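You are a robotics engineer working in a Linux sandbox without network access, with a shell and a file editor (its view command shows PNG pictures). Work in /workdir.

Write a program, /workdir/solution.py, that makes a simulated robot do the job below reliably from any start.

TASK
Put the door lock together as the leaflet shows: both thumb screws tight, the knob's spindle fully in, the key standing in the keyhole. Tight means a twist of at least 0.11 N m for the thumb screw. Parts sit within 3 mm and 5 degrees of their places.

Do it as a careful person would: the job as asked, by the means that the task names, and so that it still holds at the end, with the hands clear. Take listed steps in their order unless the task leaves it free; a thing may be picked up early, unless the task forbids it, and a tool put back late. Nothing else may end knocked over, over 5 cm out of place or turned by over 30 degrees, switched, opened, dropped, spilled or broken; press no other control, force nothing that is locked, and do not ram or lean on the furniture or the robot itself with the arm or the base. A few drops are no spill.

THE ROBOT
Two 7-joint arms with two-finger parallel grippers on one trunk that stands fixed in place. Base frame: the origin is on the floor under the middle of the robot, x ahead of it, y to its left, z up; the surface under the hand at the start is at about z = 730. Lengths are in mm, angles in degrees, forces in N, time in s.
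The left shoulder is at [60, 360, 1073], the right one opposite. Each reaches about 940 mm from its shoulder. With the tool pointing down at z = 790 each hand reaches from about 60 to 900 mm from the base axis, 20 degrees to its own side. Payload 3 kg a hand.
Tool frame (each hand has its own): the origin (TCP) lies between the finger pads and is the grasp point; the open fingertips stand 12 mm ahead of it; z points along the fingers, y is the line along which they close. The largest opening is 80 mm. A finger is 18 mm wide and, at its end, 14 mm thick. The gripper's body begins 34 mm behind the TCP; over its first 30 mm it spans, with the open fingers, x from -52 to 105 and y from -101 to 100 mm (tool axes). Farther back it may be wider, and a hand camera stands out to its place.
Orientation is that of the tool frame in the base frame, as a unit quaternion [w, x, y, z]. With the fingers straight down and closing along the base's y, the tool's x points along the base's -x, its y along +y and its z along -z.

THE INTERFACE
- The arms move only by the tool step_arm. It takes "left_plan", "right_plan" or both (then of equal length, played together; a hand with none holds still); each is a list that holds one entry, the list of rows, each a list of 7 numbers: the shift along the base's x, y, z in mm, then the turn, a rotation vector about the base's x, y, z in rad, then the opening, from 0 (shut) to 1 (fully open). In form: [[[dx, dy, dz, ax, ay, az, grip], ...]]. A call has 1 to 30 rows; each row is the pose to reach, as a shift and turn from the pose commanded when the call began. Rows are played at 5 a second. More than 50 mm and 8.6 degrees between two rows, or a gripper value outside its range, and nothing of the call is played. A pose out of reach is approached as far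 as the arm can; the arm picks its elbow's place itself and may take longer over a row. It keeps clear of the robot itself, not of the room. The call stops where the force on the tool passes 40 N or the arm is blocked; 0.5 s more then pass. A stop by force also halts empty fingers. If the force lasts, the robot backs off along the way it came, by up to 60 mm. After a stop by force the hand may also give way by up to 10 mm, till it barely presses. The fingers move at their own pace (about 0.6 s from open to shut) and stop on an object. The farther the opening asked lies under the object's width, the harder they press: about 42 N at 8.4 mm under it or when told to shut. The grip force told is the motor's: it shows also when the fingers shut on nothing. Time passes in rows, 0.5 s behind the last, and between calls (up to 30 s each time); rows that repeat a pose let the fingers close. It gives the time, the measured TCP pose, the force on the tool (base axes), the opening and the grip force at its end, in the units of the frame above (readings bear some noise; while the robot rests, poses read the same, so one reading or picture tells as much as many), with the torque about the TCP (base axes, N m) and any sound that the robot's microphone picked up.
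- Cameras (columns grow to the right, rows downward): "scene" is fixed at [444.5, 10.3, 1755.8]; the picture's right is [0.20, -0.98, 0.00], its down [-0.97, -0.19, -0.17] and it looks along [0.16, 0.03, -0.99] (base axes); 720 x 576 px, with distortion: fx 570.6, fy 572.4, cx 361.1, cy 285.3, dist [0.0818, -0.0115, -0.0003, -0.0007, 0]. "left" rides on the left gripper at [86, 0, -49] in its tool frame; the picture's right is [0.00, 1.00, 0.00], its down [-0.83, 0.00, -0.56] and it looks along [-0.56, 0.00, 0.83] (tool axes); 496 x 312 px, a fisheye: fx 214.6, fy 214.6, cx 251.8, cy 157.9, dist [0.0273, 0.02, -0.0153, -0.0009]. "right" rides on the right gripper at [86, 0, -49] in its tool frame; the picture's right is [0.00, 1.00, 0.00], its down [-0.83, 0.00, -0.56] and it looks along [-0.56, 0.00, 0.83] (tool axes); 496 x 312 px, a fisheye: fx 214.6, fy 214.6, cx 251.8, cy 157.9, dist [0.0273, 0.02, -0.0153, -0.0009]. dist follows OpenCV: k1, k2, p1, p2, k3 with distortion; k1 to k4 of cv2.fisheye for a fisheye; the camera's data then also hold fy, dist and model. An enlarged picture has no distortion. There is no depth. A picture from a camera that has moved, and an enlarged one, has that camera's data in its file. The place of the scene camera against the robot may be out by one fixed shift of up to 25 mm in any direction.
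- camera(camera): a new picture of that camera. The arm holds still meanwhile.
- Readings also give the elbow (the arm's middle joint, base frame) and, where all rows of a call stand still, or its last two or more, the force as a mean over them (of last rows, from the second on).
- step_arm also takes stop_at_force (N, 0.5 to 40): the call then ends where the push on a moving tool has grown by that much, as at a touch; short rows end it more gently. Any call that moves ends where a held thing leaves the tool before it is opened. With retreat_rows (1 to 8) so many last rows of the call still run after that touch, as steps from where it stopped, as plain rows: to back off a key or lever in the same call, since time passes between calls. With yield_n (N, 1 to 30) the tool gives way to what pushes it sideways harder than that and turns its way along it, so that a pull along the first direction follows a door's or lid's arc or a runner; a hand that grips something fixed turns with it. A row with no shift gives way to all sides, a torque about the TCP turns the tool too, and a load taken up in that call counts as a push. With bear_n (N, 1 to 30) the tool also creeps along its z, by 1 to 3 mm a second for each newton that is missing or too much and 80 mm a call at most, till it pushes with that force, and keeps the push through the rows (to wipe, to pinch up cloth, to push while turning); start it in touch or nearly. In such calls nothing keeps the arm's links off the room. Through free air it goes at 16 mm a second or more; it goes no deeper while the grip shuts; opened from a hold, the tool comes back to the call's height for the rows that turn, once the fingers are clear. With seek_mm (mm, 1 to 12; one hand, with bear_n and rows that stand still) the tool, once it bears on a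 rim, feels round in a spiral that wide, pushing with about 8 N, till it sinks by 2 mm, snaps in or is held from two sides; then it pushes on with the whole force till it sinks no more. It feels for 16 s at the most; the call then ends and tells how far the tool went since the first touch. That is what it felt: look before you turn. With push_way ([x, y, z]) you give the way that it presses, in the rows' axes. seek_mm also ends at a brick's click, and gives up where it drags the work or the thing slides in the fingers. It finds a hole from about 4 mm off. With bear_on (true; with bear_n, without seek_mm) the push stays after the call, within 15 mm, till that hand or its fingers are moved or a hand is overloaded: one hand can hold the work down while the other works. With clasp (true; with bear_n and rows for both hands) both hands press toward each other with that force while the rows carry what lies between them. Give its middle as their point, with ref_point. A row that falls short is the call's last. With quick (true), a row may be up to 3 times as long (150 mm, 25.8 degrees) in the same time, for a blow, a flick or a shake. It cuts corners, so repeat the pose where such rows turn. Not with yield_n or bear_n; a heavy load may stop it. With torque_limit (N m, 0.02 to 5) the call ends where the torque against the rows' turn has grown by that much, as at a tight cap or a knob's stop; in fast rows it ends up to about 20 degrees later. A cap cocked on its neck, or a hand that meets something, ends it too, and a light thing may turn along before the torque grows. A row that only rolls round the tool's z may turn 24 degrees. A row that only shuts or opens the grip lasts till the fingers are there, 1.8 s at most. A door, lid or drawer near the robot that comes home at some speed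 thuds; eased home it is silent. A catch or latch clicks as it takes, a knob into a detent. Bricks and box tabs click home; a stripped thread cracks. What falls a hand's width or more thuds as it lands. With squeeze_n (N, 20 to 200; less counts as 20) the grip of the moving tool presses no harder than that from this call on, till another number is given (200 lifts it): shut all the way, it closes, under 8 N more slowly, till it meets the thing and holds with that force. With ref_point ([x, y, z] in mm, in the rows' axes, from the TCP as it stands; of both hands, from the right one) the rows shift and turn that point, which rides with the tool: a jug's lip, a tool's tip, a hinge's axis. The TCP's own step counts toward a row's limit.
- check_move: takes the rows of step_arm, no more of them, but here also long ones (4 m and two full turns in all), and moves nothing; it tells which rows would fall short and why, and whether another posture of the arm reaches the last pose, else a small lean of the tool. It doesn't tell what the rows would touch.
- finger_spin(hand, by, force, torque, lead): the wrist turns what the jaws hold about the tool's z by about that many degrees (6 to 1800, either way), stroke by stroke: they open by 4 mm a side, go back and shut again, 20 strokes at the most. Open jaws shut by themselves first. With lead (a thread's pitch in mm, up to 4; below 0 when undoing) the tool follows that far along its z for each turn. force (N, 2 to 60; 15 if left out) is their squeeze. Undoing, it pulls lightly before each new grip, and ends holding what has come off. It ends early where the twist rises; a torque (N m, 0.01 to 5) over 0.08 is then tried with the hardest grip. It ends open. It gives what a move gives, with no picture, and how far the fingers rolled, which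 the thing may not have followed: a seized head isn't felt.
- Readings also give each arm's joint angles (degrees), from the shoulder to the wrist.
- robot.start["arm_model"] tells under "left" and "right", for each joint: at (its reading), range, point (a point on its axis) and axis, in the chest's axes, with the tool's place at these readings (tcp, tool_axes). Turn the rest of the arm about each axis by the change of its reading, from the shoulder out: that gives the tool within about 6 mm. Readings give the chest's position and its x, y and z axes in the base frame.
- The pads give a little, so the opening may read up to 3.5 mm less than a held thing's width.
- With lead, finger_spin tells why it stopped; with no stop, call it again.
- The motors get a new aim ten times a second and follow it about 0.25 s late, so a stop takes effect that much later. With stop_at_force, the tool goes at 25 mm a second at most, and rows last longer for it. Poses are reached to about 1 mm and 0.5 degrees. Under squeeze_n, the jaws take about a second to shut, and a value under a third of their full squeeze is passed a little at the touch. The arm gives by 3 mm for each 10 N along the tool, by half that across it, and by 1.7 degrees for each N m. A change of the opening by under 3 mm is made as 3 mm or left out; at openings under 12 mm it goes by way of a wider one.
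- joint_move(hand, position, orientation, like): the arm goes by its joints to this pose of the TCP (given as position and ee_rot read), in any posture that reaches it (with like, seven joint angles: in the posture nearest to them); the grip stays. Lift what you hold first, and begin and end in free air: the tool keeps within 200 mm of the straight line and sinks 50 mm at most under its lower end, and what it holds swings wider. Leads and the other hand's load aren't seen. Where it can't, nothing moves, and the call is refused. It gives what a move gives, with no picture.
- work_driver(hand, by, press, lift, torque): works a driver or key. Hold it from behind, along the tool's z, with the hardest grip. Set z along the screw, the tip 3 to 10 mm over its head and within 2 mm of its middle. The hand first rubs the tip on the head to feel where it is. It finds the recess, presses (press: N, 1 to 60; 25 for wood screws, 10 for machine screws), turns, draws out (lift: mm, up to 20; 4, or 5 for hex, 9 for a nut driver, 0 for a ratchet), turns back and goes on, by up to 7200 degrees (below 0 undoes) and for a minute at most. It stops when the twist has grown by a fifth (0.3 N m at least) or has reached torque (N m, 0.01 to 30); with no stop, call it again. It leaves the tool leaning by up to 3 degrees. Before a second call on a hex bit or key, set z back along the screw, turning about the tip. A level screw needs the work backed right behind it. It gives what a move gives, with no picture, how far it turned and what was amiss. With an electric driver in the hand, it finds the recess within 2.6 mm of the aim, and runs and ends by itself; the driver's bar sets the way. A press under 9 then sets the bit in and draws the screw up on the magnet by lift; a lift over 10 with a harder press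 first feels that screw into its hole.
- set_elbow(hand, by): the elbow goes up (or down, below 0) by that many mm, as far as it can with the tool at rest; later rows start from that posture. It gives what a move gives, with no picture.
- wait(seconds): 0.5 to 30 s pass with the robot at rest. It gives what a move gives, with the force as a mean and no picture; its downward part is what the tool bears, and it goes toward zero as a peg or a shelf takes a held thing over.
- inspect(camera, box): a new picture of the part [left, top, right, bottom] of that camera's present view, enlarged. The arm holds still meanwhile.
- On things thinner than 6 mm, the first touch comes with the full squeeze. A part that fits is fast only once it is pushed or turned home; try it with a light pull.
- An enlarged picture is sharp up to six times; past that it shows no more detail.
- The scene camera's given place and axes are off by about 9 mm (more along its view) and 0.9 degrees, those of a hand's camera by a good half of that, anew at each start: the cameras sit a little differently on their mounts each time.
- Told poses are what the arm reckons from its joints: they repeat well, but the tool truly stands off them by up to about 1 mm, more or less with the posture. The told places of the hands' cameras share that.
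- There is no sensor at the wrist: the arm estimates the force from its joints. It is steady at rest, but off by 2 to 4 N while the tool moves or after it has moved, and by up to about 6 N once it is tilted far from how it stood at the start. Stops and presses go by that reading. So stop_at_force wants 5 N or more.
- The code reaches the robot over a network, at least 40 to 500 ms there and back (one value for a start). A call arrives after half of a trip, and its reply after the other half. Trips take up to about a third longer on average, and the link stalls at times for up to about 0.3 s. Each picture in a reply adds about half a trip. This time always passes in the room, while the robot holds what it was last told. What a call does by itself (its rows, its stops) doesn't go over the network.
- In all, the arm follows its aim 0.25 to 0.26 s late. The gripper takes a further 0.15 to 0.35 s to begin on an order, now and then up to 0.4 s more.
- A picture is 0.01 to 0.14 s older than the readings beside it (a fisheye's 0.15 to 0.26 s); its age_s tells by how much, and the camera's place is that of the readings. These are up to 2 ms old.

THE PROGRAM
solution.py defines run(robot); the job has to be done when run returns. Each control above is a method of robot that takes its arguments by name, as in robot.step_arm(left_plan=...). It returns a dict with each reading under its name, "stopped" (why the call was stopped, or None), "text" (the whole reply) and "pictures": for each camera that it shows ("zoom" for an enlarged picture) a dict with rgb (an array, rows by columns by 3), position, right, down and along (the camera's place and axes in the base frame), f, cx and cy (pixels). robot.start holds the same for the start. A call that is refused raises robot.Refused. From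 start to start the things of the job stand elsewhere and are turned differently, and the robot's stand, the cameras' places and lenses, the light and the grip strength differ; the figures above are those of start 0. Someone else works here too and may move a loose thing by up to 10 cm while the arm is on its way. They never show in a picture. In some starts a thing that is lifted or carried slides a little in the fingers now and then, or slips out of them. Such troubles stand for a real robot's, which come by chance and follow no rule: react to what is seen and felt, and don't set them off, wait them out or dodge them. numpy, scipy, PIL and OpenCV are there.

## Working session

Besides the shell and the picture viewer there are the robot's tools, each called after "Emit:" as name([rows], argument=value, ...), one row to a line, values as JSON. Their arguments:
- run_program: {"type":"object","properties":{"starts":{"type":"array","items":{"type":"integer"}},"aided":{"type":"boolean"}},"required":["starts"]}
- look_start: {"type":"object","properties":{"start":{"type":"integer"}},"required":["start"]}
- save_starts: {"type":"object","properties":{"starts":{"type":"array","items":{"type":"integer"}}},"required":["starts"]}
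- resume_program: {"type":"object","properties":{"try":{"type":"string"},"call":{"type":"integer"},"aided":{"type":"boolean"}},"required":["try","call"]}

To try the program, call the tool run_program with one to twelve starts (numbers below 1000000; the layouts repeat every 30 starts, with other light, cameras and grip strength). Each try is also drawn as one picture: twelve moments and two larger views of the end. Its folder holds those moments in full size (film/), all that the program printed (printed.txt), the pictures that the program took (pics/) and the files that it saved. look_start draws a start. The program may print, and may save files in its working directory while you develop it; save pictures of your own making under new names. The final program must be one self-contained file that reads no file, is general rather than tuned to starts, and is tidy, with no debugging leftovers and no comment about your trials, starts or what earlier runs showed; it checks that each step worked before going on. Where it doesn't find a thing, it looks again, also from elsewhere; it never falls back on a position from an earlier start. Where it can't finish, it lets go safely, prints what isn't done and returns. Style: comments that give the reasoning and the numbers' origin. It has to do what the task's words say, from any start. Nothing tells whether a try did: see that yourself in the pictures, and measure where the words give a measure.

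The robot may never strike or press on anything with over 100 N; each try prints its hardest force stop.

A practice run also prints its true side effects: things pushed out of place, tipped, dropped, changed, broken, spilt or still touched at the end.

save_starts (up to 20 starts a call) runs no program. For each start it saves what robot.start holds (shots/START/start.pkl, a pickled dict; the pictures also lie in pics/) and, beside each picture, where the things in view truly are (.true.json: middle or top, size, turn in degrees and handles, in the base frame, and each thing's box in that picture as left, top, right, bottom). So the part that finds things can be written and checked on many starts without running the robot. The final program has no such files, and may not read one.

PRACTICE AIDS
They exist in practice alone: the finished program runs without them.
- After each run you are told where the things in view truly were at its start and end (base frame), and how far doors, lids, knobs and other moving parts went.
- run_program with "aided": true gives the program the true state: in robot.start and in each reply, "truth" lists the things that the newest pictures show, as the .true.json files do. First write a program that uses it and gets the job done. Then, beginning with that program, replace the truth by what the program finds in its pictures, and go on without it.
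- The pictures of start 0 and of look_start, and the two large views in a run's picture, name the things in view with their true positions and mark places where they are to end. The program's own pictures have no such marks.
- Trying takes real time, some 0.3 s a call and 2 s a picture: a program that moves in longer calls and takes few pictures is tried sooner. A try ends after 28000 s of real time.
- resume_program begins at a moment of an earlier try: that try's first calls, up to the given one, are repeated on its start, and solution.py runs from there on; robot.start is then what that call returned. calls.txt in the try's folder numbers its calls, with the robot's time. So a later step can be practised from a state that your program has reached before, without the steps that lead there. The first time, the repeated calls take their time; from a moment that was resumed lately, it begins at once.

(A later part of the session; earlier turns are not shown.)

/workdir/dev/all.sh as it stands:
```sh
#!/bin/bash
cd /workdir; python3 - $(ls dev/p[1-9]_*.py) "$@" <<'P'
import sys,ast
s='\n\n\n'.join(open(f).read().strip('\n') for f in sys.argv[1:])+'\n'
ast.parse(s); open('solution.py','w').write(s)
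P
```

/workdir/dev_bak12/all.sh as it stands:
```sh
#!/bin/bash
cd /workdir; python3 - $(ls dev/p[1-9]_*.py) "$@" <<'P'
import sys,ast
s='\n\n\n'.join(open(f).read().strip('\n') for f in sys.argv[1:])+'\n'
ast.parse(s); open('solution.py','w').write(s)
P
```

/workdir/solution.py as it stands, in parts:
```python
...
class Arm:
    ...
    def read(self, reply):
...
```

```bash
cd /workdir && cat dev/p8_job.py
```

```text
# ----------------------------------------------------------------------------
# The job.
# ----------------------------------------------------------------------------

# A screw meets its thread with the tip 18.8 mm up, and is home at 14.5 mm. The thread is M5 x 0.8.
THREAD, HOME, PITCH = 18.8, 14.5, 0.8
# N m: a fifth over the 0.11 asked for; or only just over it, should the pads slip on the head before that.
TIGHT, JUST_TIGHT = 0.13, 0.115
# The leaflet's steps: each part with its seat in the case's frame.
STEPS = [("dead bolt", pose(27.7, -13, FLOOR)), *(("lever", pose(*PIVOT, FLOOR + 2.85 * k)) for k in (1, 2, 3)),
         ("latch bolt", pose(52.3, 34.1, FLOOR)), ("follower", pose(*HUB, FLOOR)), ("spring", pose(*SPRING_PIN, FLOOR)),
         ("cover", pose(z=RIM)), *(("thumb screw", pose(*at, THREAD - 0.5)) for at in BOSSES),
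         ("knob", pose(*HUB, 6.1)), ("key", pose(*KEYHOLE, FLOOR))]
INSIDE, ON_TOP = range(0, 7), range(3, 7)  # the steps under the cover; those of them whose parts stay in sight


class Job(Hands):
    """The leaflet's steps in their order, each repeated till it is seen to be done."""

    def __init__(self, robot):
        super().__init__(robot)
        self.fitted = {}  # the number of each step that is done, and its part
        self.attempt = 0  # how often the present step has been tried before
        self.place = None  # where the case was put for the work

    def persist(self, step, *arguments):
        """Repeats a step till it tells that it is done; after trouble, finds out how things stand first."""
        troubled, last, self.bench.unrest = False, "it does not come right", 0
        for self.attempt in range(15):
            try:
                if troubled:
                    self.recover()
                troubled = False
                if step(*arguments):
                    return
            except (Trouble, IndexError, ValueError) as trouble:  # the last two: nothing at all found in a picture
                self.bench.unrest += 2 * (self.attempt > 0)
                troubled, last = True, trouble
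                print(f"Trying again: {trouble}.")
        raise Stuck(last)

    def put_away(self, arm):
        """Sets the load down on a free place near by."""
        thing = arm.load
        self.use(arm)
        arm.reach(raised(arm.T, max(0, self.bench.depth(thing.points, 2, [thing]) + 8)), step=5)
        held = Move(0, arm, Grasp(inv(arm.hold), arm.gripped + 1), 0)
        stands = thing.kind.lies is None
        move = (stands and self.bench.detour(thing, [held], thing.middle)) or self.bench.righting(thing, [held])
        if not move:
            raise Stuck(f"there is no place to set the {thing.name} down")
        if self.shows_in_hand(arm):
            return self.set_down(move)
        # It has turned in the fingers and may hang down: so it is carried high, and lowered till it touches.
        goal, high = move.goal @ move.grasp.T, self.bench.table + 110 + thing.shape.radius
        arm.reach(*(arm.within_reach(raised(T, high - T[2, 3])) for T in (arm.T, goal)))
        arm.lower(goal, 5)
        self.let_go(arm, arm.gripped, 4)

    def recover(self):
        """Empties the hands, then makes sure of the thing in work and of the lock."""
        for arm in sorted(self.arms, key=Arm.holds):
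            if arm.holds():
                self.put_away(arm)
            elif arm.T[2, 3] < self.bench.table + 330:  # low enough to have its fingers around something
                arm.load = None
                arm.open_to(max(arm.width + 5, arm.opening))
                arm.go(raised(arm.T, 40), step=8)
            arm.load = None
        if self.subject:
            for thing in dict.fromkeys([self.lock(), self.subject]):
                self.find_again(thing)

    def get_bearings(self):
        """Calibrates both cameras and finds the things; a further go looks from other stands."""
        self.case, self.bench.things, shots, views = None, [], {}, []
        for arm in self.arms:
            self.use(arm)
            shots[arm] = self.see_fingers(arm)
            views += self.survey(arm, (650, 700, 610)[self.attempt % 3])
        self.case, heights = self.add("case", self.find_case(views)[0]), []
        for arm in self.arms[::-1]:
            if not self.calibrate(arm, shots[arm]):
                raise Trouble("the case does not show from near by")
            heights.append(self.case.T[2, 3])
        self.bench.table = float(np.mean(heights))
        self.find_parts(views)
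        return True

    def set_aside(self, thing, place):
        """Takes a loose part off another, or out of the room that the work at place needs."""
        bench = self.bench
        bench.reserved = Thing("workplace", place)
        move = bench.detour(thing, bench.takes(thing), thing.middle) or bench.righting(thing, bench.takes(thing))
        bench.reserved = None
        if not move:
            raise Stuck(f"there is no place to set the {thing.name} aside")
        self.take(thing, move)
        self.set_down(move)

    def find_missing(self):
        """Searches again for a part that the first look missed; it may lie under the cover."""
        missing = [name for name in LOOSE if not self.bench.all(name)]
        if missing:
            T = self.search(missing[0])
            if T is None:
                self.set_aside(self.bench.all("cover")[0], self.bench.all("cover")[0].T)
                T = self.search(missing[0])
            if T is None:
                raise Stuck(f"the {missing[0]} cannot be found")
            self.add(missing[0], T)
        return len(missing) < 2

    def make_room(self):
        """Takes the cover off any part that it lies on, and brings the case where both hands reach all of it."""
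        bench, case, cover = self.bench, self.case, self.bench.all("cover")[0]
        place, blocking = bench.workplace(case)
        if place is None:
            raise Stuck("there is no room to work")
        loose = [thing for thing in bench.things if thing.name in LOOSE and thing is not cover]
        if any(cover.depth(thing.points, 0) > 0 for thing in loose):
            blocking = [cover]
        if blocking:
            self.set_aside(blocking[0], place)
            return False
        if place is not case.T:
            move = bench.cheapest(case, bench.takes(case)[:10], [place], [0])
            if not move:
                raise Trouble("the case cannot be brought to its place")
            self.take(case, move)
            self.set_down(move)
            self.check_lock(move.arm, (2, 2, 1, 0.15, 0.15, 1))
        self.place = case.T
        return True

    def sits(self, thing, seat):
        """Whether a part is well within the 3 mm and 5 degrees allowed; if so, it is noted as part of the lock."""
        off = twist(inv(self.case.T @ seat) @ thing.T)
        off[5] *= len(thing.kind.turns) == 1  # a round part's yaw does not show
        # Only a screw can sink under its seat; else, what reads so is the picture's error along the line of sight.
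        deep = 3 + (THREAD - HOME) * (thing.name == "thumb screw")
        lean = 5 if thing.name == "key" else 3.5  # the key is free to lean in its hole
        if norm(off[:2]) < 2 and -deep < off[2] < 2 and norm(off[3:]) < lean and abs(off[5]) < 3:
            thing.seat = seat @ pose(*off[:2], 0, off[5])
            thing.T = self.case.T @ thing.seat
        return thing.seat is not None

    def install(self, name, seat):
        """One go at a step: the part into its seat, or else to a place where it can be taken better."""
        if self.lock() is self.case and gap(self.case.T, self.place, self.case.kind.keys) > 25:  # someone has moved it
            self.make_room()
            return False
        bench, goals = self.bench, [self.case.T @ seat @ pose(yaw=turn) for turn in KINDS[name].turns]
        loose = [thing for thing in bench.all(name) if thing.seat is None]
        if any(self.sits(thing, seat) for thing in loose):
            return True
        # A part that has ended up on the lock comes first: it is in the way of the others.
        loose = [thing for thing in loose if bench.covers(self.case, self.case.T, [thing])] or loose
        routes = [route for route in ((*bench.route(thing, goals), thing) for thing in loose) if route[0]]
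        if not routes:
            raise Stuck(f"no hand can bring the {name} to its place")
        move, final, thing = min(routes, key=lambda route: route[0].cost + 5 * (not route[1]))
        arm = move.arm
        self.take(thing, move)
        if not final:
            if move.goal is None:
                self.offer(arm)
            else:
                self.set_down(move)
            return False
        if name == "knob":  # only now does it show how the spindle is turned
            self.check_spindle(arm)
            move = bench.cheapest(thing, [Move(0, arm, Grasp(inv(arm.hold), move.grasp.width), 0)], goals, [0])
            if not move:
                raise Trouble("the knob cannot be put in as it is held")
        seat = inv(self.case.T) @ move.goal
        self.insert(move, seat)
        self.let_go(arm, move.grasp.width)
        self.check_lock(arm, (0.6, 0.6, 0.5, 0.1, 0.1, 0.5))
        thing.T = self.case.T @ seat
        if not self.locate(thing, arm.look(np.r_[thing.points - 3, thing.points + 3]), (1, 1, 1, 1, 1, 3), 3):
            raise Trouble(f"the {name} does not show in its seat")
        return self.sits(thing, seat)

    def screw_height(self, arm, screw):
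        """Measures how high a screw stands in its hole, from the hand above it."""
        self.check_lock(arm, (2, 2, 0.5, 0.1, 0.1, 1.5))
        views = arm.look(np.r_[screw.points - 4, screw.points + 4])
        # The cover has a millimetre of play about the screw. That is left free across the line
        # of sight only: along it, one picture cannot tell a shift from a change of height.
        fit = measure(SCREW, screw.T, views, (0.3, 1, 2.5, 0.3, 0.3, 0.1), self.occluders(screw.points, screw),
                      pose(*screw.middle, lean_and_heading(arm.T)[1]))
        if fit.support < SURE:
            screw.seat = None
            raise Trouble("a thumb screw does not show in its hole")
        screw.seat = pose(*(inv(self.case.T) @ fit.T)[:3, 3])
        screw.T = self.case.T @ screw.seat
        return screw.seat[2, 3]

    def newest(self):
        """The part that is in its seat while its step is still open, if there is one."""
        return next((thing for thing in self.bench.things
                     if thing.seat is not None and thing not in self.fitted.values()), None)

    def tighten(self, name, seat):
        """One go at turning a screw home: done when the wrist has felt the twist and the head is seen to be down."""
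        if not self.newest() and not self.install(name, seat):
            return False
        screw = self.subject = self.newest()
        moves = [move for move in self.bench.takes(screw) if not move.grasp.leans]
        if not moves:
            raise Stuck("no hand can reach a thumb screw")
        move = min(moves, key=lambda move: move.cost + abs(move.arm.roll(screw.T @ move.grasp.T)[0]) / 60
                   + norm(move.arm.T[:3, 3] - screw.middle) / 200)
        arm = move.arm
        self.use(arm)
        self.travel(arm, raised(screw.T @ move.grasp.T, 30), 26)
        upright = hand_at((0, 0, 0), lean_and_heading(arm.T)[1])
        height = self.screw_height(arm, screw)
        goal = self.trim(arm, pose(*apply(screw.T, move.grasp.T[:3, 3])) @ upright, np.zeros((1, 3)))
        arm.go(raised(goal, 30))
        if arm.lower(goal, 5) > 2:
            raise Trouble("the fingers met something on the way down to a thumb screw")
        # A turn more than it should take; no more, since slipping pads climb off the head.
        left, stopped = 360 * (max(0, height - HOME) / PITCH + 1), None
        while left > 30 and not stopped:
            arm.call("finger_spin", hand=arm.name, by=float(min(left, 900)), lead=PITCH,
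                     torque=TIGHT if self.attempt < 4 else JUST_TIGHT)
            left -= max(arm.reply["fingers rolled"], 90)
            stopped = arm.reply["stopped"]
        felt = "torque asked for" in str(stopped)
        arm.opening = max(arm.width, 24)
        self.rise(arm)
        height = self.screw_height(arm, screw)
        return felt and height < HOME + 1.2

    def carry_out(self, step):
        name, seat = STEPS[step]
        self.persist(self.install, name, seat)
        if name == "thumb screw":
            self.persist(self.tighten, name, seat)
        self.fitted[step] = self.newest()

    def complete(self, steps):
        for step in steps:
            if step not in self.fitted:
                self.carry_out(step)

    def review(self, steps):
        """Looks the lock over from two sides, since one step may have shifted another's part.
        Where a part shows better somewhere off its seat, or not at all, its step is open again."""
        lock = self.subject = self.lock()
        parts = {step: self.fitted[step] for step in steps if step in self.fitted}
        views = self.close_views(np.vstack([thing.points for thing in (lock, *parts.values())]), 2, 220, widest=0.46)
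        if not self.locate(lock, views, LEVEL):
            raise Trouble("the lock is not where it was")
        for step, part in parts.items():
            others = self.occluders(part.points, part)
            there, off = (measure(part.shape, part.T, views, spread, others, tries=3)
                          for spread in ((0.6, 0.6, 0.4, 0.4, 0.4, 0.8), (3, 3, 0.5, 0.4, 0.4, 5)))
            if part.name in ROUND:
                off = best_yaw(part.shape, off, views, others, ALL_TURNS)
            shifted = gap(off.T, part.T, part.kind.skin) > 2.5 and off.support > there.support + 0.08
            if shifted or max(there.support, off.support) < 0.8 * SURE:
                print(f"The {part.name} seems to be off its seat.")
                part.seat, self.subject = None, self.fitted.pop(step)
                self.find_again(part)
        return True

    def assemble(self):
        self.complete(INSIDE)
        self.persist(self.review, ON_TOP)
        self.complete(range(len(STEPS)))

    def run(self):
        for step in (self.get_bearings, self.find_missing, self.make_room):
            self.persist(step)
        self.assemble()

    def withdraw(self):
        """Lets go of what is still held, as low as it will go, and takes both hands away."""
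        for arm in self.arms:
            try:
                if arm.holds():
                    arm.lower(raised(arm.T, self.bench.table - arm.T[2, 3]), 4)
                    self.let_go(arm, arm.width, 4)
                arm.load = None
                self.park(arm)
            except Trouble as trouble:
                print(f"While withdrawing: {trouble}.")


def run(robot):
    job = Job(robot)
    try:
        job.run()
        print("The lock is put together.")
    except Stuck as reason:
        left = [name for step, (name, _) in enumerate(STEPS) if step not in job.fitted]
        print(f"Stopped, because {reason}. Not done: {', '.join(left) or 'the last look at the lock'}.")
    finally:
        job.withdraw()
```

```bash
cd /workdir && cat dev/p7_hands.py && cat dev/p6_find.py
```

```text
# ----------------------------------------------------------------------------
# Handling.
# ----------------------------------------------------------------------------


class Hands(Sight):
    """Takes things, puts them down and puts them into the lock."""

    subject = None  # the thing in work

    def shows_in_hand(self, arm):
        """Measures how the load lies in the fingers, if it can. It can only slide and turn between the pads."""
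        thing = arm.load
        own = [arm.own_view(view) for view in arm.look(np.r_[thing.points - 3, thing.points + 3])]
        others = [(other.shape, inv(arm.T) @ other.T) for other in self.bench.near(thing.points, 5, [thing])
                  if other.depth(thing.points, 6) > 0]
        near, far, frame = (0.5, 0.4, 0.5, 0.6, 1.2, 1.2), (3, 0.7, 3, 1.5, 7, 4), pose(z=6)
        fit = measure(thing.shape, arm.hold, own, near, others, frame, 1)
        slid = measure(thing.shape, arm.hold, own, far, others, frame, 3)
        if gap(slid.T, fit.T, thing.kind.skin) > 1:
            slid = measure(thing.shape, slid.T, own, near, others, frame, 1)
            fit = slid if slid.support > fit.support + 0.06 else fit
        if thing.name in ROUND:
            fit = best_yaw(thing.shape, fit, own, others)
        if fit.support > SURE:
            arm.hold, thing.T = fit.T, arm.T @ fit.T
        return fit.support > SURE

    def check_hold(self, arm):
        if not arm.holds():
            raise Trouble(f"the {arm.load.name} has left the fingers")
        if not self.shows_in_hand(arm):
            raise Trouble(f"the {arm.load.name} does not show in the fingers")

    def check_spindle(self, arm):
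        """Measures how the held knob is turned. Its spindle would drag the follower round by any error, so the
        votes of all pictures since it was taken are added: they share the spindle, but not what lies behind it."""
        facing, votes = spindle_votes(arm.load.T, arm.look(apply(arm.load.T, [(0, 0, 0), (0, 0, 10)]))[0])
        arm.votes = arm.votes + votes
        arm.hold = arm.hold @ pose(yaw=wrap(facing + arm.votes.argmax() / 2, 90))
        arm.load.T = arm.T @ arm.hold

    def check_lock(self, arm, spread):
        """Measures where the lock stands, if the load lets enough of it show."""
        lock = self.lock()
        fit = measure(lock.shape, lock.T, arm.look(lock.points, 0.55), spread, self.occluders(lock.points, lock))
        if fit.support > SURE:
            self.settle(lock, fit.T)
        elif fit.count > 150:
            raise Trouble("the lock is not where it was")

    def trim(self, arm, goal, keys):
        """The pose next to goal that puts keys (tool frame) best. The arm moves in whole
        millimetres and half degrees, so the choice is among those steps from where it stands."""
        turn = np.rint(2 * twist(goal @ inv(arm.T))[3:]) / 2
        options = []
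        for yaw in (0, -0.5, 0.5):
            T = pose(*arm.T[:3, 3]) @ nudge(np.r_[0, 0, 0, turn + [0, 0, yaw]]) @ pose(*-arm.T[:3, 3]) @ arm.T
            T = pose(*np.rint((apply(goal, keys) - apply(T, keys)).mean(0))) @ T
            options.append((np.square(apply(goal, keys) - apply(T, keys))[:, :2].sum() + 0.04 * abs(yaw), T))
        return min(options, key=lambda option: option[0])[1]

    def reach_around(self, thing, move):
        """Looks at the thing from two heights on the way down, and brings the open fingers around it."""
        arm, grasp, planned, self.subject = move.arm, move.grasp, thing.T, thing
        self.use(arm)
        low = max(28, thing.points[:, 2].max() + 8 + TIP - (thing.T @ grasp.T)[2, 3])
        tilt = 0.3 if tilt_of(thing.T) < 1.5 and thing.name not in ("cover", "key") else 1.5
        views = []
        for height, spread in ((low + 85, (3, 3, 2.5 * tilt, tilt, tilt, 3)), (low, (1, 1, 1, tilt, tilt, 1.5))):
            self.travel(arm, arm.within_reach(raised(thing.T @ grasp.T, height)), min(OPEN, move.opening + 20))
            views += arm.look(np.r_[thing.points - 8, thing.points + 8])
            if not self.locate(thing, views, spread, 3) or gap(thing.T, planned, thing.kind.skin) > 7:
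                raise Trouble(f"the {thing.name} is not where it was")
        goal = self.trim(arm, thing.T @ grasp.T, np.array([(0, -10, 8), (0, 10, 8)]))
        arm.opening = move.opening
        arm.play(arm.between(arm.T, raised(goal, low)) + [raised(goal, low)] * 3)
        if arm.lower(goal, 5) > 2:
            raise Trouble(f"the fingers met something on the way down to the {thing.name}")

    def take(self, thing, move):
        """Grips the thing, lifts it a little and sees how it lies in the fingers."""
        arm, grasp = move.arm, move.grasp
        self.reach_around(thing, move)
        hold = inv(arm.T) @ thing.T
        arm.open_to(0)
        if not -4.5 < arm.width - grasp.width < 2.5 or arm.width < 0.2:
            raise Trouble(f"the fingers closed to {arm.width:.1f} mm, not on the {thing.name}")
        # Closing has centred it between the pads, and a round thing also in their grooves.
        x, y, _ = apply(hold @ grasp.T, [0, 0, 6])
        arm.grab(thing, pose(-x if thing.kind.axis and not grasp.leans else 0, -y) @ hold)
        thing.seat = None
        for giver in self.arms:
            if giver is not arm and giver.load is thing:
                giver.load = None
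                giver.open_to(40)
                giver.reach(giver.T @ pose(z=-110), step=15)
                self.park(giver)
        arm.reach(raised(arm.T, 14), step=4)
        arm.reach(raised(arm.T, max(0, self.bench.depth(thing.points, 2, [thing]) + 8)), step=6)
        self.check_hold(arm)

    def let_go(self, arm, width, side=1.5):
        arm.load = None
        arm.open_to(width + 2 * side)
        if tilt_of(arm.T) < 132:  # a hand that lies flat has the thing over its fingers
            arm.reach(arm.T @ pose(z=-28), step=6)
        self.rise(arm)

    def rise(self, arm):
        """Straight up, till the fingers are well over the thing in work."""
        arm.reach(raised(arm.T, np.clip(self.subject.points[:, 2].max() + 8 + TIP - arm.T[2, 3], 30, 60)), step=8)

    def set_down(self, move):
        """Puts the load on the table at the move's goal. If it is to tip over there, sees how it has come to lie."""
        arm, thing, tips = move.arm, move.arm.load, tilt_of(move.goal) > 1
        if tips:  # here the hand's pose has to be as planned, not the thing's
            move.goal = move.goal @ move.grasp.T @ arm.hold
            move.goal = raised(move.goal, max(0, self.bench.table - apply(move.goal, thing.shape.points)[:, 2].min()))
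        self.travel(arm, raised(move.goal, 20) @ inv(arm.hold))
        self.check_hold(arm)
        goal = raised(move.goal, move.drop) @ inv(arm.hold)
        arm.reach(raised(goal, 18))
        if arm.lower(goal, 3) > 3.5 and arm.holds():
            self.add("something", pose(*apply(move.goal, thing.shape.middle)[:2], self.bench.table))
            raise Trouble(f"something lies where the {thing.name} was to go")
        self.settle(thing, move.goal)
        self.let_go(arm, move.grasp.width, 3)
        if tips:
            self.find_again(thing)

    def offer(self, arm):
        """The key cannot be stood on the table. So the hand that has picked it up holds it upright for the other.
        It points across, since a level hand that points ahead has its wrist's joints at their ends; and it stays
        230 mm up, where the wrist (which may hang 145 mm under the tool's axis) clears the tallest part."""
        x, y, _ = inv(arm.hold)[:3, 2]
        goal = pose(640, 0, self.bench.table + 230, -100 * arm.side - math.degrees(math.atan2(y, x))) @ inv(arm.hold)
        arm.reach(arm.within_reach(raised(arm.T, goal[2, 3] - arm.T[2, 3])), goal, step=30)
        self.check_hold(arm)

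    def insert(self, move, seat):
        """Lowers the load into its seat (a pose in the case's frame), still holding it. Where it lands
        on a rim, it feels for the way in. Failing that, it is lifted and tried again, then a little to each side."""
        arm, thing = move.arm, move.arm.load

        def tool(height, aside=(0, 0)):
            return raised(self.case.T @ pose(*aside) @ seat, height) @ inv(arm.hold)

        def check(spread, free=True):
            self.check_hold(arm)
            if free and thing.name == "knob":
                self.check_spindle(arm)
            self.check_lock(arm, spread)

        clear = max(0, self.bench.depth(apply(self.case.T @ seat, thing.kind.skin), 4, [thing])) + 4
        self.travel(arm, arm.within_reach(tool(clear + 15)))
        check((2, 2, 1, 0.15, 0.15, 1))
        for aside in ((0, 0), (0, 0), *circle(0.7, n=4)):
            arm.reach(tool(clear), step=15)
            check((0.4, 0.4, 0.4, 0.1, 0.1, 0.3))
            held = Grasp(inv(arm.hold), move.grasp.width)
            if gap(held.T, move.grasp.T, FINGER_POINTS) > 1.5:
                release = self.bench.release(arm, thing, held, self.case.T @ seat, thing.kind.drops)
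                if not release:
                    raise Trouble(f"the {thing.name} has slid too far in the fingers")
                move.drop = release[1]
            goal = self.trim(arm, tool(move.drop, aside), apply(arm.hold, thing.kind.keys))
            arm.go(raised(goal, round(arm.T[2, 3] - goal[2, 3])))
            landed = arm.lower(goal, 2) > 2
            # Pictures and arm together can miss by more than the 0.7 mm of play. Feeling may drag the case a little.
            if landed:
                arm.play([arm.T] * 2, bear_n=7, seek_mm=2, push_way=[0, 0, -1])
            check((3, 3, 0.4, 0.1, 0.1, 1.5) if landed else (0.6, 0.6, 0.4, 0.1, 0.1, 0.5), free=False)
            over = apply(inv(self.case.T) @ thing.T, thing.kind.keys) - apply(seat, thing.kind.keys)
            if over[:, 2].max() < max(move.drop + 1.3, 2.5):  # whatever a part can land on is 3 mm high or more
                return
            arm.reach(raised(arm.T, max(0, clear - over[:, 2].min())), step=4)
        raise Trouble(f"the {thing.name} does not go in")


# ----------------------------------------------------------------------------
# Getting about, and finding things on the table.
# ----------------------------------------------------------------------------

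SURE = 0.42  # the least support that is trusted: chance gives about 0.25, a thing in plain view 0.6 and more
LEVEL = (2, 2, 0.7, 0.3, 0.3, 2)  # how far off a level thing may be where a chart puts it
ASKEW = (3, 3, 5, 6, 6, 2.5)  # and one that may lean on another
# The knob on its side rests on its dome and on the spindle's end.
KNOB_LYING = pose(z=23.1, pitch=70.5) @ pose(z=-57)
# How things usually lie: (pose over the table, how far off that may be). The cover may lean on its holder.
FLAT = [(pose(), LEVEL)]
USUAL = {"cover": [(pose(z=12), ASKEW), *FLAT], "knob": [*FLAT, (KNOB_LYING, ASKEW)]}
# The holders' places for their parts.
SLOTS = {"screw holder": [("thumb screw", pose(-75, 0, 27)), ("thumb screw", pose(-30, 0, 27)),
                          ("key", pose(15, 0, 6))],
         "lever holder": [("lever", pose(x, -30.3, 20, 90)) for x in (-55, 0, 55)]}
AREA = 480, 1000, -680, 680  # the part of the room that the hands reach


def tumbled(kind):
    """The ways in which a fallen thing comes to rest: low, on a face of its hull that lies under its middle."""
    hull, middle, downs = ConvexHull(kind.shape.points), kind.skin.mean(0), [np.array([0, 0, -1])]
    depths = -(hull.equations @ np.r_[middle, 1])
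    for k in np.argsort(depths):
        down = hull.equations[k, :3]
        if depths[k] < 2.5 * depths.min() and (hull.equations @ np.r_[middle + depths[k] * down, 1]).max() < 0.3:
            if len(kind.turns) > 1:
                down = np.array([math.hypot(*down[:2]), 0, down[2]])
            if max(down @ other for other in downs) < 0.88:
                downs.append(down)
                yield kind.shape.resting(-down)


def fill(chart, points, margin, value):
    """Allows or forbids the chart's cells within margin of the points' hull."""
    mask = np.zeros(chart.allowed.shape, np.uint8)
    hull = cv2.convexHull(np.int32(np.rint((points[:, :2] - chart.origin) / chart.CELL)))
    cv2.fillConvexPoly(mask, hull, 1)
    if margin:
        cv2.polylines(mask, [hull], True, int(margin > 0), 2 * round(abs(margin) / chart.CELL))
    chart.allowed[mask > 0] = value


def patches(chart, look, thinnest):
    """The outlines of the chart's patches of one look, without those under so many cells wide; the largest first."""
    mask = np.uint8(cv2.blur(np.float32(look), (5, 5)) > 70)
    mask = cv2.morphologyEx(mask, cv2.MORPH_OPEN, np.ones((thinnest,) * 2))
    mask = cv2.morphologyEx(mask, cv2.MORPH_CLOSE, np.ones((3, 3)))
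    lines = cv2.findContours(mask, cv2.RETR_EXTERNAL, cv2.CHAIN_APPROX_SIMPLE)[0]
    return sorted((np.float32(line * chart.CELL + chart.origin) for line in lines), key=cv2.contourArea, reverse=True)


def table_outline(chart):
    """The hull of the large patches of wood."""
    wood = patches(chart, chart.level(2)[-2], 9)
    return cv2.convexHull(np.vstack([line for line in wood if cv2.contourArea(line) > 0.3 * cv2.contourArea(wood[0])]))


def find_leaflet(chart, outline):
    """The leaflet stands at the back and faces the robot: its foot is the near side of the paper
    that reaches the far end of the table's outline. If there is none, it stands beyond that."""
    chart.allowed[:] = False
    fill(chart, np.r_[outline[:, 0], outline[:, 0] + (40, 0)], 0, True)
    far = outline[..., 0].max()
    paper = [line for line in patches(chart, chart.level(2)[-1] * chart.allowed, 2) if line[..., 0].max() > far - 30]
    if not paper or cv2.contourArea(paper[0]) < 300:
        return pose(far, 0, chart.table)
    hull = cv2.approxPolyDP(cv2.convexHull(paper[0]), 3, True)[:, 0]
    foot = max(zip(hull, np.roll(hull, -1, 0)), key=lambda side: side[0][1] - side[1][1])
    corner, other = sorted(foot, key=lambda end: end[0])
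    run = (other - corner) / norm(other - corner)
    return pose(*(corner + 210 * run), chart.table, wrap(math.degrees(math.atan2(run[1], run[0])) - 90, 180))


def mounting_from(arm, pads, cases, table):
    """The camera's mounting, and the case's pose, that explain these (view, fit) pairs best.
    The fingers, whose place in the tool is known, fix its shift; the case, which has to
    stay where it is when seen from all sides, fixes its turn."""
    old, case = arm.mounting, cases[0][1].T if cases else np.eye(4)
    # No fit is taken for better than the arm's own reckoning: 0.15 mm between postures.
    sights = [(view, fit, frame, np.linalg.cholesky(np.linalg.inv(
        np.linalg.inv(fit.information + 1e-3 * np.eye(6)) + np.diag(np.repeat(floor, 3) ** 2))).T)
        for group, frame, floor in ((pads, MOUNT, (0.05, 0.03)), (cases, pose(*apply(case, CASE.middle)), (0.15, 0.05)))
        for view, fit in group]

    def lying(x):
        return pose(*case[:2, 3], table) @ nudge(x[6:]) @ pose(yaw=yaw_of(case))
< truncated lines 268-374 >
..."Pictures of these points from count sides."""
        middle = (points.min(0) + points.max(0)) / 2
        arm, views = arm or self.nearer_arm(middle), []
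        self.use(arm)
        headings = -arm.side * np.array([0, 180, 90, -90, 135, 45])
        for T in itertools.islice(self.stands(arm, middle, headings, distance, oblique), count):
            self.travel(arm, T, OPEN)
            views += arm.look(points, widest)
        return views

    def survey(self, arm, x):
        """The arm's half of the table from two stands 400 mm above it, the camera looking straight down."""
        self.use(arm)
        views, T = [], hand_at((0, 0, 0), 180, 34.2)
        for y in (420, 140):
            eye = np.array([x, arm.side * y, self.bench.table + 400])
            self.travel(arm, pose(*(eye - apply(T, MOUNT[:3, 3]))) @ T, OPEN)
            views += [arm.window(np.array(middle), 0.33) for middle in itertools.product((-0.3, 0.3), (-0.5, 0.1))]
        arm.wood = np.median(np.vstack([colour(view.tone[::8, ::8]).reshape(-1, 3) for view in views]), 0)
        return views

    def see_fingers(self, arm):
        """A first calibration of the camera on the hand's own fingers; gives the views and their fits."""
        self.travel(arm, hand_at((600, arm.side * 430, 1000), 0))
        shots = []
        for width in (20, 50, 80):
            arm.open_to(width)
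            view = arm.own_view(arm.look(apply(arm.T, np.r_[finger_points(width + 8), [(15, 0, -36)]]), 2)[0])
            view.blockers = []
            solids = [placed(T, solid) for T in finger_poses(arm.width) for solid in FINGER]
            shots.append((view, Shape(grey=[*solids, PALM_SOLID])))
        # A camera is off by some 3 mm across its view and 6 mm along it; these starts cover four times that.
        arm.mounting, (view, shape) = np.eye(4), shots[0]
        rough = [measure(shape, MOUNT @ pose(*shift) @ inv(MOUNT), [view], (3, 3, 5, 0.3, 0.3, 0.3), frame=MOUNT)
                 for shift in itertools.product((-9, 0, 9), (-9, 0, 9), (-16, 0, 16))]
        arm.mounting = mounting_from(arm, [(view, max(rough, key=lambda fit: fit.evidence))], [], 0)[0]
        for spread in ((2, 2, 3, 0.3, 0.3, 0.3), (1, 1, 1.5, 0.3, 0.3, 0.3)):
            pads = [(view, measure(shape, np.eye(4), [view], spread, frame=MOUNT)) for view, shape in shots]
            arm.mounting = mounting_from(arm, pads, [], 0)[0]
        return shots

    def calibrate(self, arm, shots):
        """Completes the camera's calibration on the case, seen from three sides."""
        views = self.close_views(self.case.points, 3, 215, arm)
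        for spread in ((3, 3, 2, 0.5, 0.5, 1.5), (0.8, 0.8, 0.8, 0.4, 0.4, 0.5)):
            pads = [(view, measure(shape, np.eye(4), [view], (1, 1, 1.5, 0.3, 0.3, 0.3), frame=MOUNT))
                    for view, shape in shots]
            cases = [(view, measure(CASE, self.case.T, [view], spread, tries=3)) for view in views]
            cases = [(view, fit) for view, fit in cases if fit.support > SURE]
            if not cases:
                return False
            arm.mounting, self.case.T = mounting_from(arm, pads, cases, self.bench.table)
        return len(cases) > 1

    def open_chart(self, views):
        chart = Chart(views, self.bench.table, AREA)
        self.mask(chart)
        return chart

    def mask(self, chart, skip=None, only=None):
        """Allows the parts of the table that no known thing (but skip; of those named in only) takes up."""
        chart.allowed[:] = False
        fill(chart, self.bench.outline[:, 0], 4, True)
        for thing in self.bench.things:
            if thing is not skip and (only is None or thing.name in only):
                fill(chart, thing.points, 0, False)

    def sightings(self, chart, name, count):
        """(score, pose, spread) of the likeliest places of a thing, the best first. The score adds
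        the match in the chart to the share of its edges that the pictures themselves show."""
        shape, found = KINDS[name].shape, []
        for rest, spread in USUAL.get(name, FLAT):
            turns = 0, 1 if name == "knob" and spread is LEVEL else 360  # upright, the knob is round from above
            for match, T in chart.candidates(shape, rest, count, 3 if spread is ASKEW else 1, turns):
                others = self.occluders(apply(T, shape.points), None)
                fit = measure(shape, T, chart.views, spread, others)
                if spread is ASKEW:
                    fit = measure(shape, fit.T, chart.views, np.multiply(spread, 0.4), others)
                found.append((match + fit.support, fit.T, spread))
        return sorted(found, key=lambda entry: -entry[0])

    def confirm(self, name, sightings, thing=None, sides=1):
        """The pose of that sighting which a close look bears out best, or None."""
        shape, best = KINDS[name].shape, Fit(None, SURE + 0.12, None, 0)
        for _, T, spread in [entry for entry in sightings if entry[0] > 0.65][:4]:
            if best.support < 0.68:
                points = apply(T, shape.points)
                views = self.close_views(np.r_[points - 12, points + 12], sides)
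                others = self.occluders(points, thing)
                fit = measure(shape, T, views, np.multiply(spread, 0.7), others, tries=3)
                if spread is ASKEW:
                    fit = measure(shape, fit.T, views, np.multiply(spread, 0.3), others)
                if name in ROUND:
                    fit = best_yaw(shape, fit, views, others, ALL_TURNS)
                best = max(best, fit, key=lambda entry: entry.support)
        return best.T

    def add(self, name, T):
        self.bench.things.append(Thing(name, T))
        return self.bench.things[-1]

    def find_holder(self, chart, name):
        """Wood on wood shows poorly, so a holder is searched for together with the parts that it carries."""
        shape = joined([(KINDS[name].shape, pose()), *((KINDS[part].shape, slot) for part, slot in SLOTS[name])])
        match, T = chart.candidates(shape, pose(), 1)[0]
        if match < 0.52:  # the holder matches by about 0.7; grain, or the leaflet's foot, by up to 0.5
            raise Trouble(f"the {name} does not show")
        T = measure(shape, T, chart.views, (2, 2, 0.3, 0.1, 0.1, 1)).T
        self.add(name, T)
        for part, slot in SLOTS[name]:
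            self.add(part, T @ slot)

    def find_cover_holder(self, chart):
        """It may lie mostly under the cover. What the cover hides then speaks neither for nor against a place."""
        cover = self.bench.all("cover")[0]
        chart.allowed[:] = False
        fill(chart, cover.points, 8, True)
        hidden = chart.allowed.copy()
        self.mask(chart)
        for maps in (chart.level(height) for height in range(2, 20, 4)):
            maps[:, hidden] = maps[:, chart.allowed].mean(1)[:, None]
        self.mask(chart, cover)
        # Only the holder can keep all of the cover off the table.
        if cover.points[:, 2].min() > self.bench.table + 12:
            chart.allowed[:] = False
            fill(chart, cover.middle[None], 60, True)
        fits = [measure(COVER_HOLDER, T, chart.views, LEVEL, self.occluders(apply(T, COVER_HOLDER.points), None))
                for _, T in chart.candidates(COVER_HOLDER, pose(), 12)]
        self.add("cover holder", max(fits, key=lambda fit: (fit.support - 0.2) * math.sqrt(fit.count)).T)

    def find_case(self, views):
        """Finds the table's edge and the leaflet; gives the likely poses of the case, the best first."""
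        chart = Chart(views, self.bench.table, AREA)
        self.bench.things, self.bench.outline = [], table_outline(chart)
        self.add("leaflet", find_leaflet(chart, self.bench.outline))
        # Till the cameras are calibrated, their pictures do not agree; so each is searched alone.
        found = [entry for arm in self.arms for entry in self.sightings(
            self.open_chart([view for view in views if view.arm is arm]), "case", 2)]
        return [T for _, T, _ in sorted(found, key=lambda entry: -entry[0])]

    def find_parts(self, views):
        """All things but the case, the large and plain ones first, so that they are not taken for small ones."""
        chart = self.open_chart(views)
        score, T, _ = self.sightings(chart, "cover", 3)[0]
        if score < 0.85:  # the cover scores about 1.3; any other place up to 0.75
            raise Trouble("the cover does not show")
        self.add("cover", T)
        for name in SLOTS:
            self.mask(chart)
            self.find_holder(chart, name)
        for name in ("knob", "dead bolt", "latch bolt", "follower", "spring"):
            # A bolt may lie half under the cover.
            self.mask(chart, self.bench.all("cover")[0] if "bolt" in name else None)
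            T = self.confirm(name, self.sightings(chart, name, 5))
            if T is not None:
                self.add(name, T)
        self.find_cover_holder(chart)

    def overview(self, point):
        """A chart's worth of pictures of the 170 mm around point, from two sides."""
        ring = np.c_[circle(170, *point[:2]), np.full(20, self.bench.table)]
        area = np.c_[np.mgrid[-3:4, -3:4].reshape(2, -1).T * 55 + point[:2], np.full(49, self.bench.table)]
        views = self.close_views(np.r_[ring, area], 2, 330, widest=0.36)
        return views, (point[0] - 180, point[0] + 180, point[1] - 180, point[1] + 180)

    def is_twin(self, name, T, thing):
        """Whether what shows at T is another part of that kind: two cannot lie nearer than about their thickness."""
        shape = KINDS[name].shape
        return any(norm(apply(T, shape.middle) - other.middle) < 0.7 * np.ptp(shape.points, axis=0).min()
                   for other in self.bench.all(name) if other is not thing)

    def spots(self, chart, name, thing):
        """Poses at the few different places where the chart shows the thing best, in any lie and at any
        height up to the screw holder's. Places on the other parts, and far from the last one, come later."""
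        kind, found, chosen = KINDS[name], [], []
        self.mask(chart, only=["leaflet"])
        rests = [pose(), *(tumbled(kind) if kind.spans else [])]
        known = [other for other in self.bench.things if other not in (thing, self.case)
                 and (other.name == name or (other.kind.grasps and other.seat is None))]
        for rest, height in itertools.product(rests, (0, 9, 22, 36)):
            for match, T in chart.candidates(kind.shape, raised(rest, height), 4, 2):
                middle = apply(T, kind.shape.middle)
                taken = any(other.depth(middle[None] * [1, 1, 0], 5) > 0 for other in known)
                found.append((match - 0.25 * taken - (norm(middle - thing.middle) / 1500 if thing else 0), middle, T))
        for _, middle, T in sorted(found, key=lambda entry: -entry[0]):
            if len(chosen) < 3 and all(norm((middle - other)[:2]) > 25 for other in chosen):
                chosen.append(middle)
                yield T

    def examine(self, name, T, thing):
        """The best fit of a thing that lies about at T, in whatever way, from three sides."""
        shape, bench = KINDS[name].shape, self.bench
        middle, extent = apply(T, shape.middle), shape.radius + 22
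        around = np.array([(x, y, bench.table + z) for x, y in circle(extent, *middle[:2], 8) for z in (0, 35)])
        views = self.close_views(around, 3, max(200, 2.2 * extent), oblique=True)
        others = self.occluders(around, thing)

        def merit(fit):
            points = apply(fit.T, KINDS[name].skin)
            if points[:, 2].min() < bench.table - 3 or self.is_twin(name, fit.T, thing):
                return -1
            # A pose that is mostly hidden has so few edges left that they may fit by chance.
            if fit.count < 0.35 * sum(len(view.samples(shape, fit.T)[0]) for view in views):
                return -1
            return fit.evidence * (1 if bench.depth(points, 3, [thing]) > -3 else 0.8)  # things do not hover

        if not views:
            return Fit(T, 0, None, 0)
        fits = [measure(shape, start, views, (2, 2, 2, 6, 6, 6), others)
                for start in [T, *(any_poses(shape, views, middle, bench.table, others, 24) if name != "case" else [])]]
        for keep, spread in ((10, (1.5, 1.5, 1.5, 5, 5, 5)), (5, (1, 1, 1, 3, 3, 3))):
            fits = [max(fit, measure(shape, fit.T, views, spread, others), key=merit)
                    for fit in sorted(fits, key=merit)[-keep:]]
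        if name in ROUND:
            fits += [best_yaw(shape, fit, views, others, ALL_TURNS) for fit in fits]
        best = max(fits, key=merit)
        if merit(best) <= 0:
            return Fit(T, 0, None, 0)
        # Views from far-apart postures disagree by up to a millimetre, so each is judged after a shift of its own.
        alone = [measure(shape, best.T, [view], (0.4, 0.4, 0.4, 0.2, 0.2, 0.2), others) for view in views]
        support = sum(fit.support * fit.count for fit in alone) / (sum(fit.count for fit in alone) + 1)
        return Fit(best.T, support, None, best.count)

    def search(self, name, thing=None):
        """Looks for a thing that was not found, or has been moved or dropped: at and near its last
        place, then all over the table from other stands than at first. Gives its pose, or None."""
        def guesses(near):
            rests = near and self.bench.depth(thing.points, 1, [thing]) > -3
            if rests:
                yield thing.T
            views, area = self.overview(thing.middle) if near else (
                [view for arm in self.arms for view in self.survey(arm, 700)], AREA)
            yield from self.spots(Chart(views, self.bench.table, area), name, thing)
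            if near and not rests:
                yield thing.T

        best = Fit(None, SURE + 0.08, None, 0)
        for near in (True, False) if thing else (False,):
            for T in guesses(near):
                fit = self.examine(name, T, thing)
                best = fit if fit.support > SURE + 0.08 and fit.evidence > best.evidence else best
                if best.support > 0.6:
                    break
            if best.T is not None:
                return best.T
        return None

    def find_again(self, thing):
        """Makes sure of a thing's pose after trouble. The lock is heavy, and mostly still where it was."""
        T = self.confirm(thing.name, [(1, thing.T, LEVEL)], thing, 2) if thing is self.lock() else None
        T = self.search(thing.name, thing) if T is None else T
        if T is None:
            raise Stuck(f"the {thing.name} cannot be found")
        # An upright key stands in a keyhole, which hides the bit; and the bow is the same from both sides.
        if thing.name == "key" and tilt_of(T) < 15 and abs(wrap(yaw_of(T) - yaw_of(thing.T))) > 90:
            T = T @ pose(yaw=180)
        self.settle(thing, T)
```

```bash
cd /workdir && cat dev/hooks.py dev/ckpt.py dev/brief.sh; ls runs | tail -20
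```

```text
# ---- dev only ----
import pickle, os, time
np.set_printoptions(precision=2, suppress=True, linewidth=200)
LOG = open('log.txt', 'w'); COUNT = [0]; CLOCK = [0]
def log(*a):
    print(f'[{CLOCK[0]:.0f}s c{CALLS[0]}]', *a, file=LOG, flush=True)
CALLS = [0]
class Spy:
    def __init__(s, robot): s._r = robot; s.start = robot.start; s.Refused = robot.Refused
    def __getattr__(s, name):
        f = getattr(s._r, name)
        def g(**kw):
            r = f(**kw); CALLS[0] += 1; CLOCK[0] = r.get('t', CLOCK[0])
            if r.get('truth'): s.truth = r['truth']
            if name == 'finger_spin': log('  keys', [k for k in r if not k.startswith(('left', 'right'))]) if CALLS[0] % 50 == 0 or not hasattr(Spy, 'seen') else 0; Spy.seen = 1
            extra = [l for l in r['text'].split('\n') if not l.startswith(('t:', 'left_', 'right_', 'chest', 'left joints', 'right joints')) and l.strip()]
            if extra and name != 'inspect': log('  !', name, {k: v for k, v in kw.items() if 'plan' not in k}, ' | '.join(extra).replace('; the commanded pose now lies on the row\'s line, as far along as the tool got', '')[:400])
            return r
        return g
def name_of(shape): return next((k.name for k in KINDS.values() if k.shape is shape), 'other')
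_measure = measure
def measure(shape, T, views, spread, others=(), frame=None, tries=2):
    fit = _measure(shape, T, views, spread, others, frame, tries)
    fr = pose(*apply(T, shape.middle)) if frame is None else frame
    COUNT[0] += 1
    sd = np.sqrt(np.diag(np.linalg.inv(fit.information + np.diag(1 / np.square(spread)))))
    log(f'  fit {COUNT[0]} {name_of(shape)} {"hand" if views[0].told is MOUNT else ""} v{len(views)} n{fit.count} s{fit.support:.2f} d', twist(inv(fr) @ fit.T @ inv(T) @ fr), 'sd', sd)
    v = max(views[-4:], key=lambda v: len(v.samples(shape, fit.T, (), 12)[0]) * v.f); im = cv2.resize(v.rgb[:, :, ::-1], None, fx=1.5, fy=1.5, interpolation=cv2.INTER_CUBIC)
    p, d = v.samples(shape, fit.T, others, 5)
    for q in v.pixels(apply(inv(v.camera) @ fit.T, p)): cv2.circle(im, tuple(np.int32(((q + .5) * 1.5 - .5) * 16)), 10, (255, 0, 255), -1, cv2.LINE_AA, 4)
    cv2.putText(im, f'{COUNT[0]} {name_of(shape)} {fit.support:.2f}', (5, 20), 0, 0.7, (255, 0, 0), 2)
    os.makedirs('fits', exist_ok=True); cv2.imwrite(f'fits/{COUNT[0]:03d}.jpg', im)
    return fit
def true_things(truth, table=730):
    names = {'lock case': 'case', 'lock lever': 'lever', 'square-holed follower': 'follower', 'latch spring': 'spring', 'lock cover': 'cover', 'door knob': 'knob', 'iron key': 'key'}
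    out = []
    for t in truth:
        n = names.get(t['name'], t['name'])
        if n not in KINDS: continue
        sh = KINDS[n].shape; z = t['foot_top_z'][0]
        out.append(Thing(n, pose(*t['centre'][:2], z, t['yaw']) @ pose(*-sh.middle[:2])))
    return out

def wrap_method(cls, name, before=None, after=None):
    f = getattr(cls, name)
    def g(s, *a, **k):
        if before: before(s, *a, **k)
        r = f(s, *a, **k)
        if after: after(s, r, *a, **k)
        return r
    setattr(cls, name, g)
def _exc(s, *a): Exception.__init__(s, *a); log(type(s).__name__.upper(), *a)
Trouble.__init__ = _exc; Stuck.__init__ = _exc
wrap_method(Job, 'take', lambda s, t, m: log('==', t.name, m.arm.name, 'cost', round(m.cost, 1), 'at', t.middle.round(), 'tilt', round(tilt_of(t.T)), 'grasp', m.grasp.T[:3, 3], np.round(np.r_[lean_and_heading(m.grasp.T)]), m.opening, m.drop, 'wind', round(m.arm.winding())))
wrap_method(Job, 'set_down', lambda s, m: log('set_down', m.arm.load.name, m.goal[:3, 3].round(), 'tilt', round(tilt_of(m.goal))))
wrap_method(Job, 'insert', lambda s, m, seat: log('insert', m.arm.load.name))
wrap_method(Job, 'check_hold', None, lambda s, r, arm: s.case and norm((arm.load.middle - s.case.middle)[:2]) < 90 and log('  held', twist(inv(s.case.T) @ arm.load.T), arm.reply['stopped']))
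wrap_method(Job, 'sits', lambda s, t, seat: norm((inv(s.case.T @ seat) @ t.T)[:3, 3]) < 30 and log('seated', t.name, twist(inv(s.case.T @ seat) @ t.T)))
wrap_method(Job, 'screw_height', None, lambda s, r, *a: log('screw', round(r, 2), s.case.T[:2, 3], round(yaw_of(s.case.T), 1)))
wrap_method(Job, 'examine', None, lambda s, r, n, T, t: log('examined', n, apply(T, KINDS[n].shape.middle), '->', apply(r.T, KINDS[n].shape.middle), 'tilt', round(tilt_of(r.T)), 's', round(r.support, 2)))
wrap_method(Job, 'find_again', lambda s, t: log('find again', t.name, t.middle), lambda s, r, t: log('found again', t.name, t.middle, 'tilt', round(tilt_of(t.T))))
wrap_method(Job, 'calibrate', None, lambda s, r, arm, shots: log('calibrated', arm.name, twist(arm.mounting), s.case.T[:3, 3], round(yaw_of(s.case.T), 1), r))
wrap_method(Job, 'find_parts', None, lambda s, r, v: log('found', [(t.name, t.middle.round().tolist(), round(yaw_of(t.T))) for t in s.bench.things]))
wrap_method(Bench, 'workplace', None, lambda s, r, c: r[0] is not None and log('workplace', r[0][:2, 3], round(yaw_of(r[0])), [b.name for b in r[1]]))
wrap_method(Job, 'carry_out', lambda s, step: save_state(s, step))
wrap_method(Job, 'review', lambda s, steps: log('review', steps))
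wrap_method(Arm, 'unwind', lambda s: log('unwind', s.name, round(s.winding())), lambda s, r: log('unwound', round(s.winding())))
wrap_method(Job, 'check_spindle', None, lambda s, r, arm: log('spindle', arm.votes.argmax() / 2, 'room yaw', round(yaw_of(arm.load.T), 1)))
_run = run
def run(robot): _run(Spy(robot))
# dev checkpoints: state saved before each step, for resume_program
def save_state(job, tag):
    st=dict(table=job.bench.table, outline=job.bench.outline, things=[(t.name,t.T,t.seat) for t in job.bench.things],
            arms=[(a.mounting,a.wood,a.bias,a.opening) for a in job.arms], calls=CALLS[0], t=CLOCK[0], fitted={k: job.bench.things.index(t) for k, t in job.fitted.items()})
    pickle.dump(st,open(f'state_{tag}.pkl','wb')); log('## checkpoint',tag,'call',CALLS[0])
def load_state(job, st):
    job.bench.table, job.bench.outline = st['table'], st['outline']
    for n,T,seat in st['things']: job.add(n,T).seat=seat
    job.case=job.bench.all('case')[0]; job.place=job.case.T
    for a,(m,w,b,o) in zip(job.arms,st['arms']): a.mounting,a.wood,a.bias,a.opening=m,w,b,o; a.read(job.robot.start)
    CALLS[0]=st['calls']; job.fitted={k: job.bench.things[i] for k, i in st.get('fitted', {}).items()}
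def resumed(robot, start):
    spy=Spy(robot); old=pickle.load(open(start,'rb'))
    spy.start={**old, **robot.start, 'pictures': old['pictures']}
    return spy
#!/bin/bash
# short story of a run: drops, troubles, finds
grep -v '  fit' $1/log.txt | grep -E 'DROP|TROUBLE|STUCK|found again|truth|checkpoint|set_down|offered|heard' | grep -v -E 'found again (case|cover) .*tilt 0$' | awk '/truth/{if(prev~/found again/)printf "%s", "  <" $0; next} {printf "\n%s", $0; prev=$0}' | sed -E 's/<\[[0-9]+s c[0-9]+\] +/</g; s/  +/ /g; s/\.[0-9]+//g' | cut -c1-${2:-150}
038_start121
038_start123
038_start127
038_start132
039_start151
039_start154
039_start157
039_start166
040_start171
040_start175
040_start178
040_start184
042_start175
042_start200
042_start201
042_start202
042_start203
042_start204
042_start205
042_start206
```

```bash
cd /workdir && rm -rf dev_bak13 && mkdir dev_bak13 && cp dev/p[1-8]_*.py dev/hooks.py dev/ckpt.py dev_bak13/ && dev/all.sh dev/hooks.py dev/ckpt.py && wc -l solution.py && python3 -c "import ast;ast.parse(open('solution.py').read())" && df -h /workdir | tail -1 && du -sh runs
```

```text
2429 solution.py
/dev/vda        252G   18G   64G  23% /
15G	runs
```

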